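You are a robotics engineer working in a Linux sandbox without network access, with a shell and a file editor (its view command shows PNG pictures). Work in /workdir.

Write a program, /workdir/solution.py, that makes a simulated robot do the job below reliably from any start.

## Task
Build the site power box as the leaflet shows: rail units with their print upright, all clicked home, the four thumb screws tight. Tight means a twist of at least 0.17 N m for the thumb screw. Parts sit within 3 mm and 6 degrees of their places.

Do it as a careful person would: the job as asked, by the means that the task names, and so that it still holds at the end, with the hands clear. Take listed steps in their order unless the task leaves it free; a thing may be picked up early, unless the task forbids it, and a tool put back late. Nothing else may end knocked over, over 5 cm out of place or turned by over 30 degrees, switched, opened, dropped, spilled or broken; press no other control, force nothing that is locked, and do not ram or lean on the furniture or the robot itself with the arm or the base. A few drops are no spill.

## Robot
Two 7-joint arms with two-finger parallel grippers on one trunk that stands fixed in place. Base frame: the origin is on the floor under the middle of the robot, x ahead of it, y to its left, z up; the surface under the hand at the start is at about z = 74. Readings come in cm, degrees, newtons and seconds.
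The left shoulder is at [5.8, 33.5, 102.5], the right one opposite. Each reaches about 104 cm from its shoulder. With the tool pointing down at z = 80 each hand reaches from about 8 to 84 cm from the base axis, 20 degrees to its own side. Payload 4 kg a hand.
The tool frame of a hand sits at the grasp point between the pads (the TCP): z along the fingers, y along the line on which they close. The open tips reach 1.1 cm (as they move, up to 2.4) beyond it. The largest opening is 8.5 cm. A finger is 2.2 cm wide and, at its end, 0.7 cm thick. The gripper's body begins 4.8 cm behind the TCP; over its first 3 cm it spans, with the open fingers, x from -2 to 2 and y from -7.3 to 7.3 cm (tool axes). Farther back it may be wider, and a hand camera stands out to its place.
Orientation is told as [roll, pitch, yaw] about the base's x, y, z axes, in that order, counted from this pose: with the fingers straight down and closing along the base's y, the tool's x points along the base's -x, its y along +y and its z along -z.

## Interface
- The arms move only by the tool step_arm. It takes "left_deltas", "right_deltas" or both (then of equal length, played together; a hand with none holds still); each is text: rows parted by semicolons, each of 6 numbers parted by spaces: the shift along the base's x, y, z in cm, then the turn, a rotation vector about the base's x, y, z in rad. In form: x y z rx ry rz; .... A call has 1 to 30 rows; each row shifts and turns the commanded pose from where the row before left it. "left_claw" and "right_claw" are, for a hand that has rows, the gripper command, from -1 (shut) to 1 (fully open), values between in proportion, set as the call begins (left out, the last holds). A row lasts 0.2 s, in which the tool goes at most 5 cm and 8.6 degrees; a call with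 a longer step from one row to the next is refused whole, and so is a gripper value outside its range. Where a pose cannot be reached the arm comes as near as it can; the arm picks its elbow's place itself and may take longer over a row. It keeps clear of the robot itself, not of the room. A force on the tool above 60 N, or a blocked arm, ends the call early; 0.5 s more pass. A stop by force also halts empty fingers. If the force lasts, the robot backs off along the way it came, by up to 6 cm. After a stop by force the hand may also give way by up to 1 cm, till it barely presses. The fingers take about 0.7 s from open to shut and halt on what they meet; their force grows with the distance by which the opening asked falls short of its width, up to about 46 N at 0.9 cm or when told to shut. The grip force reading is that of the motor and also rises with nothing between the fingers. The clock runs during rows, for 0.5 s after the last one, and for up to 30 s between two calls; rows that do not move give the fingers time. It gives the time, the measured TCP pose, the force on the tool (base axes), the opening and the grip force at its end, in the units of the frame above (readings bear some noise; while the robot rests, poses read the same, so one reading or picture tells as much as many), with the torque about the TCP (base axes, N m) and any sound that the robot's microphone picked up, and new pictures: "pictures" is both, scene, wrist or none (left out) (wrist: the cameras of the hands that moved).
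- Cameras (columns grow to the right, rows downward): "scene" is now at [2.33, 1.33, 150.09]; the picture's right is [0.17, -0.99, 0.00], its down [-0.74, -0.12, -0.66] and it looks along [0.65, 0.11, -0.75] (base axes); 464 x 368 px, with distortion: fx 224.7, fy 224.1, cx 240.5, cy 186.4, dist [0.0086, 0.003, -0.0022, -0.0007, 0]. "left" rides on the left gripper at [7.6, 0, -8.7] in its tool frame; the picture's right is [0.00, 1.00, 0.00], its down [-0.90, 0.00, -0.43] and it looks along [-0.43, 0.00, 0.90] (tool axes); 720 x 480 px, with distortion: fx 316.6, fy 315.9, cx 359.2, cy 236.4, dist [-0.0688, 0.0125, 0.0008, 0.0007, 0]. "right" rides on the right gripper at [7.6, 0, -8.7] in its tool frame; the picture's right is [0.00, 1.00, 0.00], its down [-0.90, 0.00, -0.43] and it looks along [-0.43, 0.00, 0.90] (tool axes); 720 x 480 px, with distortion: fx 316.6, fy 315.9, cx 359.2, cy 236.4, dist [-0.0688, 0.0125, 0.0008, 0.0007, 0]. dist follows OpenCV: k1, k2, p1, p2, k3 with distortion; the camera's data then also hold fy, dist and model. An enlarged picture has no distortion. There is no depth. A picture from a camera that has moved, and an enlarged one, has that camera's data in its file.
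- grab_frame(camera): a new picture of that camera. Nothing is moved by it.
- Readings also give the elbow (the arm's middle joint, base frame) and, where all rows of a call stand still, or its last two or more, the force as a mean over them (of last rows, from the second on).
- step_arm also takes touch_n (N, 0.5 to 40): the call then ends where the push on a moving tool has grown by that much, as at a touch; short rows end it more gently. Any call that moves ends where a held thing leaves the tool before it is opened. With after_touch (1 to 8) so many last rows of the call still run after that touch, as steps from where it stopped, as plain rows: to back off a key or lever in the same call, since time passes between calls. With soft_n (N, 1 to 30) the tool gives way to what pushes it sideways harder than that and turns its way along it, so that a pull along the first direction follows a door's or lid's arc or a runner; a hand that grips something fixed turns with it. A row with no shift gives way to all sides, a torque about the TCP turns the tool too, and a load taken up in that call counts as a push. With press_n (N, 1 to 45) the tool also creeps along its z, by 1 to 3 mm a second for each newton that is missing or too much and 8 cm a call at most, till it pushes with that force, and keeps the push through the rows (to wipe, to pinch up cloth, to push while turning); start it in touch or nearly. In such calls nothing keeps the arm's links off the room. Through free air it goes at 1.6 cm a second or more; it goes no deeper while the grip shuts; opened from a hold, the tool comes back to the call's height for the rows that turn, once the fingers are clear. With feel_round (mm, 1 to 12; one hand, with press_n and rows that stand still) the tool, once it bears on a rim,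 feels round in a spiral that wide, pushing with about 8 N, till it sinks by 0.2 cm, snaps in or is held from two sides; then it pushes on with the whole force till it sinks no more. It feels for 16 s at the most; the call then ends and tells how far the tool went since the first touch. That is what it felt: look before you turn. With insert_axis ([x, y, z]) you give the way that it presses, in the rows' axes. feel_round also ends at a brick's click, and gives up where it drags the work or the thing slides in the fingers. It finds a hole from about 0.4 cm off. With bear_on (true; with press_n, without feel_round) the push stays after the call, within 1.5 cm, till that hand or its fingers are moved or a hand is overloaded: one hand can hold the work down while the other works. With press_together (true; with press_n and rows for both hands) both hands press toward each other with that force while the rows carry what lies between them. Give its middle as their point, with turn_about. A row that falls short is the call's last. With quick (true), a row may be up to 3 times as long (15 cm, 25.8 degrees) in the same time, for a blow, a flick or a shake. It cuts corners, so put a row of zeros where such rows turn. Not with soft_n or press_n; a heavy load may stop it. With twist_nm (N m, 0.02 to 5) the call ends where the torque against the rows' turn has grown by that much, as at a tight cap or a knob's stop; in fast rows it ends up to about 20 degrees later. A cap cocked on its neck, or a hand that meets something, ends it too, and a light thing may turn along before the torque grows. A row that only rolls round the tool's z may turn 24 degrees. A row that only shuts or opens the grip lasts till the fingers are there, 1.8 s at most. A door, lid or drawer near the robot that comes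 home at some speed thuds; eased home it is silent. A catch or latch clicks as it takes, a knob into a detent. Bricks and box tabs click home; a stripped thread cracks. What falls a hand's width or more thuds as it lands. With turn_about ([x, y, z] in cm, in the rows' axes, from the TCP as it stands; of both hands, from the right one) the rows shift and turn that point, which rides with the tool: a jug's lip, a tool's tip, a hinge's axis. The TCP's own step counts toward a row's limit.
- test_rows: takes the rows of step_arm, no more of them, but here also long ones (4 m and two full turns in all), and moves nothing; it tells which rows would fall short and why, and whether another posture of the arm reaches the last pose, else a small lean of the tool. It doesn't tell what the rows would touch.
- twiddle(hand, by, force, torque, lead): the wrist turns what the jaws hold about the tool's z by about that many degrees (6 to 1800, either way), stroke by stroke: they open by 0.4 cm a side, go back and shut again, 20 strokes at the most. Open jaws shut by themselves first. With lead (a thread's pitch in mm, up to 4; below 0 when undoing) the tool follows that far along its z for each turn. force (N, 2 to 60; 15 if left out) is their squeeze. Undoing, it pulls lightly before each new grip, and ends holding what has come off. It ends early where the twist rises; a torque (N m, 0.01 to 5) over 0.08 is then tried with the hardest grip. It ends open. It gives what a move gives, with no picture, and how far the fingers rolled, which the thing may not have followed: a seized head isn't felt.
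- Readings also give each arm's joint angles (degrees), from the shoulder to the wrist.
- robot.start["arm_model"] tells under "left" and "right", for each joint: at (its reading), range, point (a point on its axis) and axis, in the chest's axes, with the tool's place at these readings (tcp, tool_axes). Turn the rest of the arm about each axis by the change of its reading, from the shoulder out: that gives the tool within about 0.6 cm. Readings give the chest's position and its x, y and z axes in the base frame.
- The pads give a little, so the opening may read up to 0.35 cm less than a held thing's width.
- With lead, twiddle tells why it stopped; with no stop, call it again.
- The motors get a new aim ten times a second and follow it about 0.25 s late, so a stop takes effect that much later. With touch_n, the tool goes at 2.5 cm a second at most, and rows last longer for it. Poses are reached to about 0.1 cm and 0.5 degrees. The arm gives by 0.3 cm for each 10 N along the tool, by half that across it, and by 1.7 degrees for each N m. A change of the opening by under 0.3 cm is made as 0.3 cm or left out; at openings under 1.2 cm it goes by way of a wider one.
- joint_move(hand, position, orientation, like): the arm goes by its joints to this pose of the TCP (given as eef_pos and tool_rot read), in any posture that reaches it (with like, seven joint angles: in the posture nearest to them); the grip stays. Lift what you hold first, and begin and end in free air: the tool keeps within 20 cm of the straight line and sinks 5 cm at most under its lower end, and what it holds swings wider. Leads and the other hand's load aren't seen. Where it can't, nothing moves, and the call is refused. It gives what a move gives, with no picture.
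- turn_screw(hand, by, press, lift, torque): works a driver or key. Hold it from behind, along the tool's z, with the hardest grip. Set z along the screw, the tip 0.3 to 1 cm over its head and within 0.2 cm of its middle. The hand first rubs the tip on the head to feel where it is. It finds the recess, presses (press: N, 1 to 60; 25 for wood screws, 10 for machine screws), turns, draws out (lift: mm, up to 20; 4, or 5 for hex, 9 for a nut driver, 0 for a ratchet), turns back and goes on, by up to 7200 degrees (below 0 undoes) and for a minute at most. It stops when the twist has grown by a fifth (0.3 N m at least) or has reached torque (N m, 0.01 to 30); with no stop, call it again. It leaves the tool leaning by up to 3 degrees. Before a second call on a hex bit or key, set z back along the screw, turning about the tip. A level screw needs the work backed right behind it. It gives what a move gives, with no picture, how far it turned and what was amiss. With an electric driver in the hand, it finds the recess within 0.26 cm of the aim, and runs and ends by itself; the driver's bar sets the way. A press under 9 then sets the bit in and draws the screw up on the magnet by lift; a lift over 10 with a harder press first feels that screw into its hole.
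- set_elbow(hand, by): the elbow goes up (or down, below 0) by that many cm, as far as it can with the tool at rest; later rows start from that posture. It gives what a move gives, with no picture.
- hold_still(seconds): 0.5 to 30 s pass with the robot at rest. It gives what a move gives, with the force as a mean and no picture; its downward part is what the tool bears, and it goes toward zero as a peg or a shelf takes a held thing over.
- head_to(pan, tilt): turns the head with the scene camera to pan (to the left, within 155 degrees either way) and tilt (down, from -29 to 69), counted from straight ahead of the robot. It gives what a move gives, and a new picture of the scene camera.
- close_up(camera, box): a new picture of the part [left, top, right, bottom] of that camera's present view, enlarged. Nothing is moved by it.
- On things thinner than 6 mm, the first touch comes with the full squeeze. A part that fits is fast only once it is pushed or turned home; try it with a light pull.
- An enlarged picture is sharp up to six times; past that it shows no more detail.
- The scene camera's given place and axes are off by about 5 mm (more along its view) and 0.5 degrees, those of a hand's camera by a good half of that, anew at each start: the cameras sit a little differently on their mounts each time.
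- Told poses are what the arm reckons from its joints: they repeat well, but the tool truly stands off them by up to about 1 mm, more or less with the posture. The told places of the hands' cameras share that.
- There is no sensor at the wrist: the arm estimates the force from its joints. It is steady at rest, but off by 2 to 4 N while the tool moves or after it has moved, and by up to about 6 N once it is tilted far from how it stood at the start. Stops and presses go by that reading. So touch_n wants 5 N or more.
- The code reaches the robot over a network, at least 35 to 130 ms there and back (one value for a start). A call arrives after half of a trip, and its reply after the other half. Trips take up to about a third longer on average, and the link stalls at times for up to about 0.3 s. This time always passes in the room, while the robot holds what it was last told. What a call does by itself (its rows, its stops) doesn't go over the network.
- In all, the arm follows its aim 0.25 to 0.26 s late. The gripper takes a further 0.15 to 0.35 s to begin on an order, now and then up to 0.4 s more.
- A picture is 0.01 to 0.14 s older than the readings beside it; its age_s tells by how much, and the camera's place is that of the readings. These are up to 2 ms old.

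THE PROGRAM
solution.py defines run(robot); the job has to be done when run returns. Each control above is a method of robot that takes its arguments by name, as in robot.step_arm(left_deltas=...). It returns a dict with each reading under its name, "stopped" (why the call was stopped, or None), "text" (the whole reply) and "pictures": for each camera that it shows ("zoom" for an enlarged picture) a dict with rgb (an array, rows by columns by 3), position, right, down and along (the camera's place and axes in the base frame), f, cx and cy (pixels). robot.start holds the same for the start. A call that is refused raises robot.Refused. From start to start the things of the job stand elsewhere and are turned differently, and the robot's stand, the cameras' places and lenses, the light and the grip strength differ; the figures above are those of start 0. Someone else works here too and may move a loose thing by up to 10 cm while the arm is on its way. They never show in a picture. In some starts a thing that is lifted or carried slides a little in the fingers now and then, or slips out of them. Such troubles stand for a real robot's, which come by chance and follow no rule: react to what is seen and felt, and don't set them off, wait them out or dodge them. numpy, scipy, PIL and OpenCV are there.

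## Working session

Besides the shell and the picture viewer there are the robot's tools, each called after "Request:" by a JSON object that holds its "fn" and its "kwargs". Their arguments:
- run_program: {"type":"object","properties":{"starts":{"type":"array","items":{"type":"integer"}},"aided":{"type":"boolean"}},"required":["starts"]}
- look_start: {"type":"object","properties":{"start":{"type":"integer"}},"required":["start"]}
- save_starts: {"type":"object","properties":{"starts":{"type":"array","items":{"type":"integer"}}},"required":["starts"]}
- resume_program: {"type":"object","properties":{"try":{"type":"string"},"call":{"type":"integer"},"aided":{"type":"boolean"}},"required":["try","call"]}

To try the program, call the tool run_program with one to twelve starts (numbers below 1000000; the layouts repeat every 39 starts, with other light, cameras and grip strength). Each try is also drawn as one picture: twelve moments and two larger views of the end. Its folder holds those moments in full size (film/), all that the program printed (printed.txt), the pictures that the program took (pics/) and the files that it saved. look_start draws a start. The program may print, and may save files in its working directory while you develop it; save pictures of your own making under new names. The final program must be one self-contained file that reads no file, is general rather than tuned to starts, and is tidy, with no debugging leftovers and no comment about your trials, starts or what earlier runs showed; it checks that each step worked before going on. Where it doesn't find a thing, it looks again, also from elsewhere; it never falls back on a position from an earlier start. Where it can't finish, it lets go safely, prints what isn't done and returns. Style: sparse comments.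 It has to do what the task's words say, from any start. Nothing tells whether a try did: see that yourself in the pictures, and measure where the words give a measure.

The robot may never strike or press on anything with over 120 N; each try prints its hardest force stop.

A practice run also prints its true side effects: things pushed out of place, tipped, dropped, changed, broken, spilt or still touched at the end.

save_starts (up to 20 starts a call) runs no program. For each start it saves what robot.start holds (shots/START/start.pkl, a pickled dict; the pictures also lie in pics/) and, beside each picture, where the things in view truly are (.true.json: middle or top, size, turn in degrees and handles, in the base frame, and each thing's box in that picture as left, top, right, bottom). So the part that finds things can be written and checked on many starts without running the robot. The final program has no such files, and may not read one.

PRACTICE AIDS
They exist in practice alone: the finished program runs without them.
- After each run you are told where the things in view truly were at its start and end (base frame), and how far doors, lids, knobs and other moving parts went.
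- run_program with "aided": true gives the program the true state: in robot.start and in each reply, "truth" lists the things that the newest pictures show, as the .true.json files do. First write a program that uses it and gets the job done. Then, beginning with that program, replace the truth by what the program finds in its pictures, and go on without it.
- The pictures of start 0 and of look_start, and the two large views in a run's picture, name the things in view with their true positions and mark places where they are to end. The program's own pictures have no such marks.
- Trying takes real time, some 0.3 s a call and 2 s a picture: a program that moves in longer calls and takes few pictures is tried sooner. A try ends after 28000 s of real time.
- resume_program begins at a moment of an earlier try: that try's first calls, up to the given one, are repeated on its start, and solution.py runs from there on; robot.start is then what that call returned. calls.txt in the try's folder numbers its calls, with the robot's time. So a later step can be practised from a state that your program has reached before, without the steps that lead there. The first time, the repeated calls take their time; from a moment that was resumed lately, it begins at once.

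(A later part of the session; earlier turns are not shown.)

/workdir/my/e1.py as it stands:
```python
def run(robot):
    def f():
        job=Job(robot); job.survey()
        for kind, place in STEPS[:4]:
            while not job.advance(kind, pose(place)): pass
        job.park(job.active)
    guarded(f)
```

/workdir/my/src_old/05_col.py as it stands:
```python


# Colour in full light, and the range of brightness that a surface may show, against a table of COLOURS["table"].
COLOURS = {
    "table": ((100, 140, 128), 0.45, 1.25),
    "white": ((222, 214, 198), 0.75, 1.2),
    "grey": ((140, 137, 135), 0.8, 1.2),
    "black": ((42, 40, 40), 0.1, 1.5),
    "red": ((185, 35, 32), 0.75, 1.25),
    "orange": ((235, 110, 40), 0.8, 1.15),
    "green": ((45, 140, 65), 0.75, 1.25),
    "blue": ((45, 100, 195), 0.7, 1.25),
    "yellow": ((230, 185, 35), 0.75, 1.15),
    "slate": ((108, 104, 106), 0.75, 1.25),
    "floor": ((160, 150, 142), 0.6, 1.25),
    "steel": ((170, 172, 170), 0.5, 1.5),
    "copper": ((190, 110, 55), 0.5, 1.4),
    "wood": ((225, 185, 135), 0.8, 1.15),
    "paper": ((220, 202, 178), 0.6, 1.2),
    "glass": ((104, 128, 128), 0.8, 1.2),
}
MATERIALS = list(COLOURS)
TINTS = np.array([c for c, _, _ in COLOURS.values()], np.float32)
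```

```bash
cd /workdir; wc -l src/*.py my/dbg.py my/e1.py; ls runs
```

```text
  110 src/00_head.py
   47 src/05_col.py
  108 src/10_shape.py
  215 src/15_parts.py
  304 src/20_sight.py
  110 src/30_scene.py
   97 src/35_room.py
  217 src/40_arm.py
  154 src/50_plan.py
  180 src/60_job.py
  105 my/dbg.py
    7 my/e1.py
 1654 total
003_start0
004_start0
005_start0
006_start29
007_start29
008_start0
008_start10
008_start16
008_start21
008_start27
008_start3
008_start38
008_start7
009_start2
```

```bash
cd /workdir; cat src/00_head.py src/05_col.py src/10_shape.py src/15_parts.py
```

```text
"""Builds the site power box. Lengths are in cm, angles in degrees, poses are 4x4 matrices."""
import copy
import itertools
from functools import cached_property, lru_cache
from typing import NamedTuple

import cv2
import numpy as np
from scipy.ndimage import gaussian_filter1d
from scipy.spatial import ConvexHull
from scipy.spatial.transform import Rotation

X, Y, Z = np.eye(3)
DOWN = np.diag([-1.0, 1.0, -1.0])
TABLE_Z = 74.0
TABLE_HALF = np.array([35.0, 65.0])
HANDS = ("left", "right")
WIDEST = 8.52


class Failed(Exception):
    """A step did not work; the caller may look again and retry."""


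# ---------------------------------------------------------------- poses

def turn(axis, degrees):
    a = np.radians(np.asarray(degrees, float))
    i, j = {"x": (1, 2), "y": (2, 0), "z": (0, 1)}[axis]
    m = np.zeros(a.shape + (3, 3))
    m[..., 3 - i - j, 3 - i - j] = 1
    m[..., i, i] = m[..., j, j] = np.cos(a)
    m[..., j, i] = np.sin(a)
    m[..., i, j] = -np.sin(a)
    return m


def pose(position=(0, 0, 0), rotation=np.eye(3)):
    position, rotation = np.asarray(position, float), np.asarray(rotation, float)
    m = np.zeros(np.broadcast_shapes(position.shape[:-1], rotation.shape[:-2]) + (4, 4))
    m[..., :3, :3], m[..., :3, 3], m[..., 3, 3] = rotation, position, 1
    return m


def yawed(degrees):
    return pose(rotation=turn("z", degrees))


def inv(m):
    return np.linalg.inv(m)


def apply(m, points):
    offset = m[..., None, :3, 3] if m.ndim > 2 else m[:3, 3]
    return np.asarray(points, float) @ np.swapaxes(m[..., :3, :3], -1, -2) + offset


def raised(m, by):
    return pose(np.multiply.outer(by, Z)) @ m


def backed(m, by):
    return m @ pose(np.multiply.outer(by, -Z))


def unit(v):
    return v / (np.linalg.norm(v, axis=-1, keepdims=True) + 1e-12)


def rotvec(rotation):
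    return Rotation.from_matrix(rotation).as_rotvec()


def spin(vector):
    return Rotation.from_rotvec(vector).as_matrix()


def twist(six):
    return pose(six[:3], spin(six[3:]))


def aligning(a, b):
    """The least turn that takes direction a to direction b."""
    axis = np.cross(a, b)
    if np.linalg.norm(axis) < 1e-6 and a @ b < 0:
        return spin(np.pi * unit(np.cross(a, X if abs(a[0]) < 0.9 else Y)))
    return spin(unit(axis) * np.arctan2(np.linalg.norm(axis), a @ b))


def angle(a, b):
    trace = np.sum(a[..., :3, :3] * b[..., :3, :3], axis=(-1, -2))
    return np.degrees(np.arccos(np.clip((trace - 1) / 2, -1, 1)))


def distance(a, b):
    return np.linalg.norm(a[..., :3, 3] - b[..., :3, 3], axis=-1)


def heading(m):
    return np.degrees(np.arctan2(m[..., 1, 0], m[..., 0, 0]))


def grid(*axes):
    return np.stack(np.meshgrid(*axes, indexing="ij"), -1).reshape(-1, len(axes))


def spaced(low, high, step):
    return np.linspace(low, high, int(np.ceil((high - low) / step - 1e-6)) + 1)


# ---------------------------------------------------------------- colours

# Each material in deep shade, in dim light and in full light, when the table has the colour TABLE_TINT.
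TABLE_TINT = np.array([108.0, 140.0, 133.0])
COLOURS = {
    "table": ((34, 48, 46), (67, 88, 83), (134, 173, 164)),
    "glass": ((60, 73, 74), (76, 92, 94), (143, 173, 176)),
    "white": ((70, 78, 74), (195, 192, 182), (255, 255, 247)),
    "grey": ((47, 51, 50), (122, 124, 122), (190, 190, 187)),
    "slate": ((36, 42, 43), (82, 86, 85), (150, 150, 147)),
    "black": ((8, 8, 8), (15, 15, 15), (80, 78, 74)),
    "floor": ((55, 55, 52), (92, 90, 86), (238, 230, 212)),
    "steel": ((45, 52, 50), (98, 104, 100), (255, 255, 255)),
    "paper": ((78, 73, 63), (180, 168, 152), (260, 246, 224)),
    "wood": ((75, 58, 36), (200, 168, 125), (265, 235, 182)),
    "copper": ((65, 38, 15), (185, 112, 62), (262, 245, 195)),
    "brass": ((60, 50, 20), (120, 100, 40), (230, 195, 90)),
    "red": ((55, 18, 15), (160, 34, 30), (230, 68, 58)),
    "orange": ((100, 42, 12), (215, 97, 27), (265, 132, 48)),
    "yellow": ((55, 48, 6), (168, 137, 22), (255, 210, 65)),
    "green": ((16, 52, 24), (44, 130, 66), (80, 188, 102)),
    "blue": ((18, 37, 72), (38, 75, 142), (78, 132, 222)),
}
MATERIALS = list(COLOURS)
SHINE = np.array([{"copper": 1.8, "brass": 1.5, "steel": 1.2}.get(m, 1) for m in MATERIALS], np.float32)


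def opponent(rgb):
    """Brightness, warmth and greenness."""
    return rgb @ np.array([[1 / 3, 1, -0.5], [1 / 3, 0, 1], [1 / 3, -1, -0.5]], np.float32)


SHADES = opponent(np.array(list(COLOURS.values()), np.float32))
HUES = np.array([[np.interp(np.arange(256), np.r_[0, s[:, 0]], np.r_[0, s[:, k]]) for k in (1, 2)] for s in SHADES], np.float32)


def likeness(colour, material, lit=True):
    """How well opponent colours suit a material, from 0 to 1; lit surfaces face upward."""
    light = colour[..., 0]
    level = np.clip(light, 0, 255).astype(int)
    warm, green = HUES[material, 0, level], HUES[material, 1, level]
    vivid, very_green = np.abs(warm), np.maximum(np.abs(green) - 14, 0)
    low = np.where(lit, SHADES[material, 1, 0], SHADES[material, 0, 0])
    errors = [(light - np.clip(light, low, SHADES[material, 2, 0])) / (5 + 0.1 * light + 0.12 * vivid + 0.2 * very_green),
              (colour[..., 1] - warm) / (7 + 0.03 * light + 0.17 * vivid),
              (colour[..., 2] - green) / (2.6 + 0.01 * light + 0.035 * vivid + 0.2 * very_green)]
    return np.exp(-sum(e ** 2 for e in errors) / 2 / SHINE[material] ** 2)
# ---------------------------------------------------------------- shapes

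def span(v):
    return (-v, v) if np.isscalar(v) else sorted(v)


def block(material, x, y, z, top=0.0, bottom=0.0):
    """A box with bevelled top or bottom edges; a single number means minus to plus."""
    (x0, x1), (y0, y1) = span(x), span(y)
    levels = [(z[0], bottom), (z[0] + bottom, 0), (z[1] - top, 0), (z[1], top)]
    return material, np.array([(a, b, h) for h, k in levels for a in (x0 + k, x1 - k) for b in (y0 + k, y1 - k)])


def drum(material, profile, x=0.0, y=0.0, sides=24):
    """A turned solid from (height, radius) pairs."""
    a = np.arange(sides) * 2 * np.pi / sides
    return material, np.array([(x + r * c, y + r * s, h) for h, r in profile for c, s in zip(np.cos(a), np.sin(a))])


def disc(material, radius, height, x=0.0, y=0.0):
    return drum(material, [(height - 0.05, radius), (height + 0.01, radius)], x, y, sides=12)


def slab(material, x, y, profile):
    """A plate with rounded corners of the given (height, radius) profile."""
    radius = max(r for _, r in profile)
    return material, np.vstack([drum(material, profile, a, b, 12)[1] for a in span(x - radius) for b in span(y - radius)])


def moved(solid, by):
    return solid[0], apply(by, solid[1])


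class Shape:
    """A union of convex solids; those without a material are holes."""

    def __init__(self, solids):
        self.solids, planes, owners, edges, faces = [], [], [], [], []
        for index, (material, points) in enumerate(solids):
            hull = ConvexHull(points)
            own, face = np.unique(hull.equations.round(5) + 0.0, axis=0, return_inverse=True)
            face = face.ravel()
            for i, k in zip(*np.nonzero(face[:, None] < face[hull.neighbors])):
                edges.append(points[np.delete(hull.simplices[i], k)])
                faces.append((len(planes) + face[i], len(planes) + face[hull.neighbors[i, k]]))
            planes += list(own)
            owners += [index] * len(own)
            self.solids.append(points[hull.vertices])
        self.planes, self.owner = np.array(planes, np.float32), np.array(owners)
        self.edges, self.faces = np.array(edges), np.array(faces)
        self.first = np.searchsorted(self.owner, np.arange(len(solids)))
        self.material = np.array([MATERIALS.index(m) if m else -1 for m, _ in solids])
        self.hollow = self.material < 0
        self.sharp = np.sum(self.planes[self.faces[:, 0], :3] * self.planes[self.faces[:, 1], :3], 1) < 0.8
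        points = np.vstack([p for m, p in solids if m])
        self.corners = points[ConvexHull(points).vertices]
        self.centre = (points.min(0) + points.max(0)) / 2
        self.radius = np.linalg.norm(points - self.centre, axis=1).max()

    def clearance(self, points):
        """Roughly how far points lie outside the shape."""
        heights = np.tensordot(self.planes[:, :3], points, (1, -1)) + self.planes[:, 3].reshape(-1, *[1] * (points.ndim - 1))
        return np.maximum.reduceat(heights, self.first)[~self.hollow].min(0)

    def cast(self, eye, targets):
        """Along rays from the eye: depth (1 at the target), material and surface normal."""
        height = -(self.planes[:, :3] @ eye.astype(np.float32) + self.planes[:, 3])
        slope = self.planes[:, :3] @ (targets - eye).T.astype(np.float32)
        slope[np.abs(slope) < 1e-9] = 1e-9
        t = height[:, None] / slope
        enter = np.maximum.reduceat(np.where(slope < 0, t, -1e9), self.first)
        leave = np.minimum.reduceat(np.where(slope > 0, t, 1e9), self.first)
        for h in np.flatnonzero(self.hollow):
            inside = (enter >= enter[h]) & (enter < leave[h]) & ~self.hollow[:, None]
            enter = np.where(inside, leave[h], enter)
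        enter = np.where((enter < leave) & (enter > 0) & ~self.hollow[:, None], enter, np.inf)
        solid, depth = enter.argmin(0), enter.min(0)
        sign = np.where(self.hollow[self.owner], -1, 1)[:, None]
        plane = ((t == depth) & (slope * sign < 0)).argmax(0)
        return depth, self.material[solid], (self.planes[:, :3] * sign)[plane]

    def outline(self, eye, spacing):
        """Points on the edges that may show from the eye, with their directions."""
        facing = (self.planes[:, :3] @ eye + self.planes[:, 3] > 0)[self.faces]
        hollow = self.hollow[self.owner[self.faces[:, 0]]]
        chosen = np.flatnonzero(np.where(hollow, self.sharp, (facing[:, 0] != facing[:, 1]) | (facing[:, 0] & self.sharp)))
        start, along = self.edges[chosen, 0], self.edges[chosen, 1] - self.edges[chosen, 0]
        counts = (np.linalg.norm(along, axis=1) / spacing + chosen * 0.618 % 1).astype(int)
        edge = np.repeat(np.arange(len(chosen)), counts)
        share = (np.arange(len(edge)) - np.repeat(counts.cumsum() - counts, counts) + 0.5) / counts[edge]
        return start[edge] + share[:, None] * along[edge], unit(along[edge])


def cast(parts, eye, targets):
    """What rays meet first among (shape, pose) pairs and the table: depth, material, normal, part index."""
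    rays = targets - eye
    depth = (TABLE_Z - eye[2]) / np.minimum(rays[:, 2], -1e-6)
    material, owner, normal = np.zeros(len(rays), int), np.full(len(rays), -1), np.tile(Z, (len(rays), 1))
    for index, (shape, at) in enumerate(parts):
        near = np.flatnonzero(np.linalg.norm(np.cross(unit(rays), apply(at, shape.centre) - eye), axis=1) < shape.radius)
        if len(near):
            d, m, n = shape.cast(apply(inv(at), eye), apply(inv(at), targets[near]))
            hit = d < depth[near]
            near = near[hit]
            depth[near], material[near], normal[near], owner[near] = d[hit], m[hit], n[hit] @ at[:3, :3].T, index
    return depth, material, normal, owner


# ---------------------------------------------------------------- the parts

BOTH = (-1, 1)
FLOOR, RIM = 0.6, 5.4
RIBS = -11.7 + np.r_[0, 4, 8 + 2.2 * np.arange(8)]
RAIL_Y, POCKET_Y, BUSBAR_Y = 4.2, -5.4, -0.7
POCKETS = (-7.6, 0, 7.6)
BOSSES = [(13.3 * a, 8.0 * b) for a, b in ((-1, -1), (1, 1), (1, -1), (-1, 1))]


def case_solids():
    wall = (FLOOR, RIM)
    solids = [block("black", 14.5, (8.83 * k, 9.2 * k), wall) for k in BOTH]
    solids += [block("black", (-14.5, -14.13), (1.4 * k, 9.2 * k), wall) for k in BOTH]
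    solids += [block("black", (14.13, 14.5), 9.2, wall), block("black", (-14.5, -14.13), 1.4, (FLOOR, 2.0))]
    solids += [block("floor", 14.5, 9.2, (0, FLOOR)), block("steel", 11.7, (RAIL_Y - 1.72, RAIL_Y + 1.72), (FLOOR, 1.1))]
    solids += [drum("black", [(FLOOR, 0.8), (RIM, 0.8)], x, y, 16) for x, y in BOSSES]
    solids += [block("black", (x - 0.15, x + 0.15), (RAIL_Y - 2.4, RAIL_Y + 2.4), (FLOOR, 1.65), top=0.08) for x in RIBS]
    for x, k in itertools.product(POCKETS, BOTH):
        solids += [block("black", (x + 2.05 * k, x + 2.35 * k), (POCKET_Y - 2.05, POCKET_Y + 2.05), (FLOOR, 1.58), top=0.08),
                   block("black", (x - 2.35, x + 2.35), (POCKET_Y + 1.75 * k, POCKET_Y + 2.05 * k), (FLOOR, 1.58), top=0.08)]
    for k in BOTH:
        solids.append(block("black", (7.62 * k, 7.88 * k), (BUSBAR_Y - 0.8, BUSBAR_Y + 0.8), (FLOOR, 1.97)))
        solids += [block("black", (6.4 * k, 7.7 * k), (BUSBAR_Y + 0.55 * j, BUSBAR_Y + 0.8 * j), (FLOOR, 1.97)) for j in BOTH]
    return solids


def cover_solids():
    through = (0.49, 0.91)
    solids = [slab("yellow", 14.5, 9.2, [(0.5, 0.7), (0.9, 0.7)]), block(None, 11.65, (RAIL_Y - 2.37, RAIL_Y + 2.37), through)]
    solids += [drum(None, [(z, 2.31) for z in through], x, POCKET_Y) for x in POCKETS]
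    solids += [disc("black", 0.37, 0.9, x, y) for x, y in BOSSES]
    solids.append(block("black", 4.9, (-1.77, -0.43), (3.1, 4.3), top=0.12, bottom=0.12))
    for k in BOTH:
        solids += [block("black", (4.0 * k, 4.9 * k), (-1.7, -0.5), (0.9, 3.3)), block("black", 10, (8.5 * k, 8.78 * k), (0, 0.5)),
                   block("yellow", (12.26 * k, 12.56 * k), (RAIL_Y - 1.5, RAIL_Y + 1.5), (0.9, 1.4))]
        solids += [block("yellow", (7.5 * k, 10 * k), (RAIL_Y + 2.77 * j, RAIL_Y + 3.07 * j), (0.9, 1.4)) for j in BOTH]
    return solids


def unit_solids(colour, half, lever=None, dot=None):
    solids = [block(colour, half, 4, (0.55, 4.4)), block(colour, half, 2.25, (4.4, 6), top=0.15)]
    solids += [block(colour, half, (1.8 * k, 4 * k), (0, 0.55), bottom=0.17) for k in BOTH]
    if lever:
        return solids + [block(lever, half - 0.3, (-1.17, -0.32), (6, 6.8), top=0.1)]
    return solids + [drum(dot, [(6, 0.38), (6.08, 0.33)], y=-0.8, sides=12)]


def outlet_solids(colour):
    return [drum(colour, [(4.6, 2.18), (7.55, 2.18), (7.8, 1.98)], sides=32),
            slab(colour, 2.7, 2.7, [(4.05, 0.17), (4.13, 0.25), (4.52, 0.25), (4.6, 0.17)]),
            block("slate", 2, 1.7, (0, 4.05), bottom=0.2), disc("black", 0.36, 7.8, y=-0.86),
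            *[disc("black", 0.26, 7.8, 0.77 * k, 0.47) for k in BOTH]]


def gland_solids():
    solids = [block("white", 0.25, 1.34, (0, 3.4))]
    for k in BOTH:
        outward = pose((0, 0, 1.7), turn("y", 90 * k))
        solids += [block("white", (0.25 * k, 0.6 * k), 1.9, (0, 3.4)), moved(disc("black", 0.6, 1.7), outward),
                   moved(drum("white", [(0.6, 1.3), (1.4, 1.3), (1.7, 1.0)], sides=6), outward)]
    return solids


def busbar_solids():
    return [block("copper", 7.2, 0.34, (1.8, 2.7)), block("black", 7.5, 0.5, (0, 1.8))]


def screw_solids():
    return [drum("steel", [(2.4, 1.08), (2.52, 1.2), (3.68, 1.2), (3.8, 1.08)]),
            drum("steel", [(1.4, 0.7), (2.4, 0.7)], sides=16), drum("steel", [(0, 0.3), (1.4, 0.3)], sides=12)]


def leaflet_solids():
    sheet = np.array([(x, y, z) for x in span(21.3) for y, z in ((0, 0), (14, 26.6), (14.3, 26.6), (0.3, 0))])
    return [("paper", sheet), block("floor", 21.3, (0.3, 19), (0, 0.2))]


def strip_solids():
    return [block("wood", 8.45, 1.4, (0, 1.6))]


class Hold(NamedTuple):
    """Two opposite faces, across the y axis of a frame in the part, and the leans about y from which to take them."""
    width: float
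    x: float
    z: tuple
    frame: np.ndarray = np.eye(4)
    leans: tuple = (0, 45)
    cost: float = 0.0


class Kind:
    """A sort of thing: its shape, how it may lie, the turns that leave its outline alike or all of it the same."""

    def __init__(self, name, solids, lying=(), alike=(0,), same=(0,), holds=(), colour=None, plainness=1.0):
        self.name, self.solids, self.lying, self.holds, self.plainness = name, solids, lying, holds, plainness
        self.alike, self.same = yawed(alike), yawed(same)
        self.colour = MATERIALS.index(colour or solids[0][0])
        self.marks = [MATERIALS.index(solids[-1][0])]

    @cached_property
    def shape(self):
        return Shape(self.solids)

    @cached_property
    def rests(self):
        """Poses on the table, upright first, with the middle over the origin."""
        rests = []
        for axis, degrees in [("x", 0), *self.lying]:
            rotation = turn(axis, degrees)
            x, y, _ = rotation @ self.shape.centre
            rests.append(pose((-x, -y, TABLE_Z - (self.shape.corners @ rotation[2]).min()), rotation))
        return np.array(rests)

    def settled(self, at):
        """The nearest pose in which it rests on the table."""
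        rests = (self.rests[:, None] @ self.alike[:2]).reshape(-1, 4, 4)
        rest = rests[np.argmax(rests[:, 2, :3] @ at[2, :3])]
        relative = at[:3, :3] @ rest[:3, :3].T
        degrees = np.degrees(np.arctan2(relative[1, 0] - relative[0, 1], relative[0, 0] + relative[1, 1]))
        return pose(apply(at, self.shape.centre) * (1, 1, 0), turn("z", degrees)) @ rest


def rail_unit(name, colour, half, **mark):
    holds = [Hold(4.5, half, (4.4, 5.85), leans=(0, 90)), Hold(8.0, half, (1.5, 4.4), leans=(30, 135), cost=3.5),
             *[Hold(4.4, half, (2.35, 3.85), pose((0, 0, 2.2), turn("x", 90 * k)), (45, 135), 1.0) for k in BOTH]]
    return Kind(name, unit_solids(colour, half, **mark), [("y", 90)], (0, 180), holds=holds)


def outlet(name, colour):
    holds = [Hold(4.36, 0.4, (4.6, 7.55), yawed(degrees), (0, 30 if degrees % 90 else 90)) for degrees in range(0, 180, 30)]
    holds += [Hold(width, half, (1.2, 4.0), yawed(degrees), (75, 135), 0.5) for width, half, degrees in ((3.4, 2, 0), (4, 1.7, 90))]
    return Kind(name, outlet_solids(colour), [("y", 80), ("x", 76)], (0, 180, 90, 270), holds=holds)


CASE = Kind("case", case_solids(), colour="floor")
LEAFLET = Kind("leaflet", leaflet_solids(), plainness=0.6)
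STRIP = Kind("screw holder", strip_solids(), alike=(0, 180), same=(0, 180))
GLAND = Kind("cable gland", gland_solids(), alike=(0, 180), same=(0, 180), holds=[Hold(3.4, 0.8, (0.9, 2.5), yawed(90))])
BUSBAR = Kind("busbar", busbar_solids(), [("x", 90)], (0, 180), (0, 180),
              [Hold(1.0, 7, (0.2, 1.8)), Hold(0.68, 7, (1.8, 2.7), cost=1.0)], plainness=0.75)
MAIN = rail_unit("main switch", "red", 1.8, lever="black")
TRIP = rail_unit("earth leakage trip", "grey", 1.8, lever="blue")
SURGE = rail_unit("surge arrester", "orange", 0.9, dot="green")
LAMP = rail_unit("supply lamp", "black", 0.9, dot="red")
BREAKER = rail_unit("circuit breaker", "white", 0.9, lever="black")
NEUTRAL = rail_unit("neutral block", "blue", 0.9, dot="brass")
EARTH = rail_unit("earth block", "green", 0.9, dot="brass")
RAIL_UNITS = [MAIN, TRIP, SURGE, LAMP, BREAKER, BREAKER, BREAKER, NEUTRAL, EARTH]
YELLOW_OUTLET, BLUE_OUTLET = outlet("yellow outlet", "yellow"), outlet("blue outlet", "blue")
OUTLETS = [YELLOW_OUTLET, BLUE_OUTLET, BLUE_OUTLET]
COVER = Kind("cover", cover_solids(), holds=[Hold(1.34, 3.5, (3.2, 4.2))])
SCREW = Kind("thumb screw", screw_solids(), [("y", 90), ("y", 180)], same=range(0, 360, 30),
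             holds=[Hold(2.4, 0.35, (2.5, 3.7), yawed(d), (0, 30 if d else 135)) for d in range(0, 180, 30)], plainness=0.6)
WINDOW = Kind("window", [block("glass", 12.2, 2.7, (0, 2.4))], alike=(0, 180), same=(0, 180), holds=[Hold(5.4, 11, (0.2, 2.4))])

# The leaflet's order, with each part's place in the case.
STEPS = [(GLAND, (-14.315, 0, 2.0)), (BUSBAR, (0, BUSBAR_Y, FLOOR)),
         *[(kind, (x, RAIL_Y, FLOOR)) for kind, x in zip(RAIL_UNITS, (RIBS[1:] + RIBS[:-1]) / 2)],
         *[(kind, (x, POCKET_Y, FLOOR)) for kind, x in zip(OUTLETS, POCKETS)],
         (COVER, (0, 0, RIM - 0.5)), *[(SCREW, (x, y, RIM - 1.0)) for x, y in BOSSES], (WINDOW, (0, RAIL_Y, RIM + 0.4))]


class Thing:
    def __init__(self, kind, at=None):
        self.kind, self.pose = kind, at
        self.seated, self.last, self.oriented, self.handled, self.shunned = [], None, len(kind.alike) <= len(kind.same), 0, 0.0

    @property
    def parts(self):
        return [(self.kind.shape, self.pose)] + [(kind.shape, self.pose @ seat) for kind, seat in self.seated]

    @property
    def centre(self):
        return apply(self.pose, self.kind.shape.centre)

    @property
    def footprint(self):
        return cv2.convexHull(np.float32(apply(self.pose, self.kind.shape.corners)[:, :2]))

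    def overlaps(self, other):
        a, b = self.footprint, other.footprint
        return cv2.intersectConvexConvex(a, b)[0] > 0.25 * min(cv2.contourArea(a), cv2.contourArea(b))


def fingertip(gap):
    """How far the tips reach beyond the tool's origin."""
    return np.sqrt(5.75 ** 2 - (gap / 2 - 0.57) ** 2) - 3.3


def hand_boxes(shut, opening):
    """The room that the gripper takes between two gaps, in its tool frame: fingertips, links and body."""
    tip, root, inner, outer = fingertip(shut), fingertip(opening), shut / 2, opening / 2
    tips = [box for k in BOTH for box in ((1.1, (k * inner, k * (outer + 0.7)), (root - 3.75, tip)),
                                          (0.75, (k * outer, k * (outer + 1.3)), (root - 3.9, tip - 0.65)))]
    links = [(1.6, (k * (inner + 0.2), k * (outer + 3.3)), (root - 6, tip - 3.8)) for k in BOTH] + [(2, 6.1 + 0.16 * opening, (-9.5, -4.8))]
    body = [(3.8, 3.8, (-20, -10)), ((-5.4, -3), 1.6, (-12, -8.2)), ((3.5, 9.8), 1.6, (-12, -8.2)),
            ((3.5, 8), 4.7, (-17, -14)), (4.8, 4.8, (-36, -20))]
    return tips, links, body


def box_points(boxes, step):
    """Points over the faces of boxes."""
    found = []
    for box in boxes:
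        points = grid(*[spaced(*span(side), step) for side in box])
        found.append(points[((points == points.min(0)) | (points == points.max(0))).any(1)])
    return np.vstack(found)


@lru_cache(64)
def finger_shape(gap):
    tips, links, _ = hand_boxes(gap, gap)
    return Shape([block("black", *[np.add(span(side), (-0.1, 0.1)) for side in box]) for box in tips + links])
```

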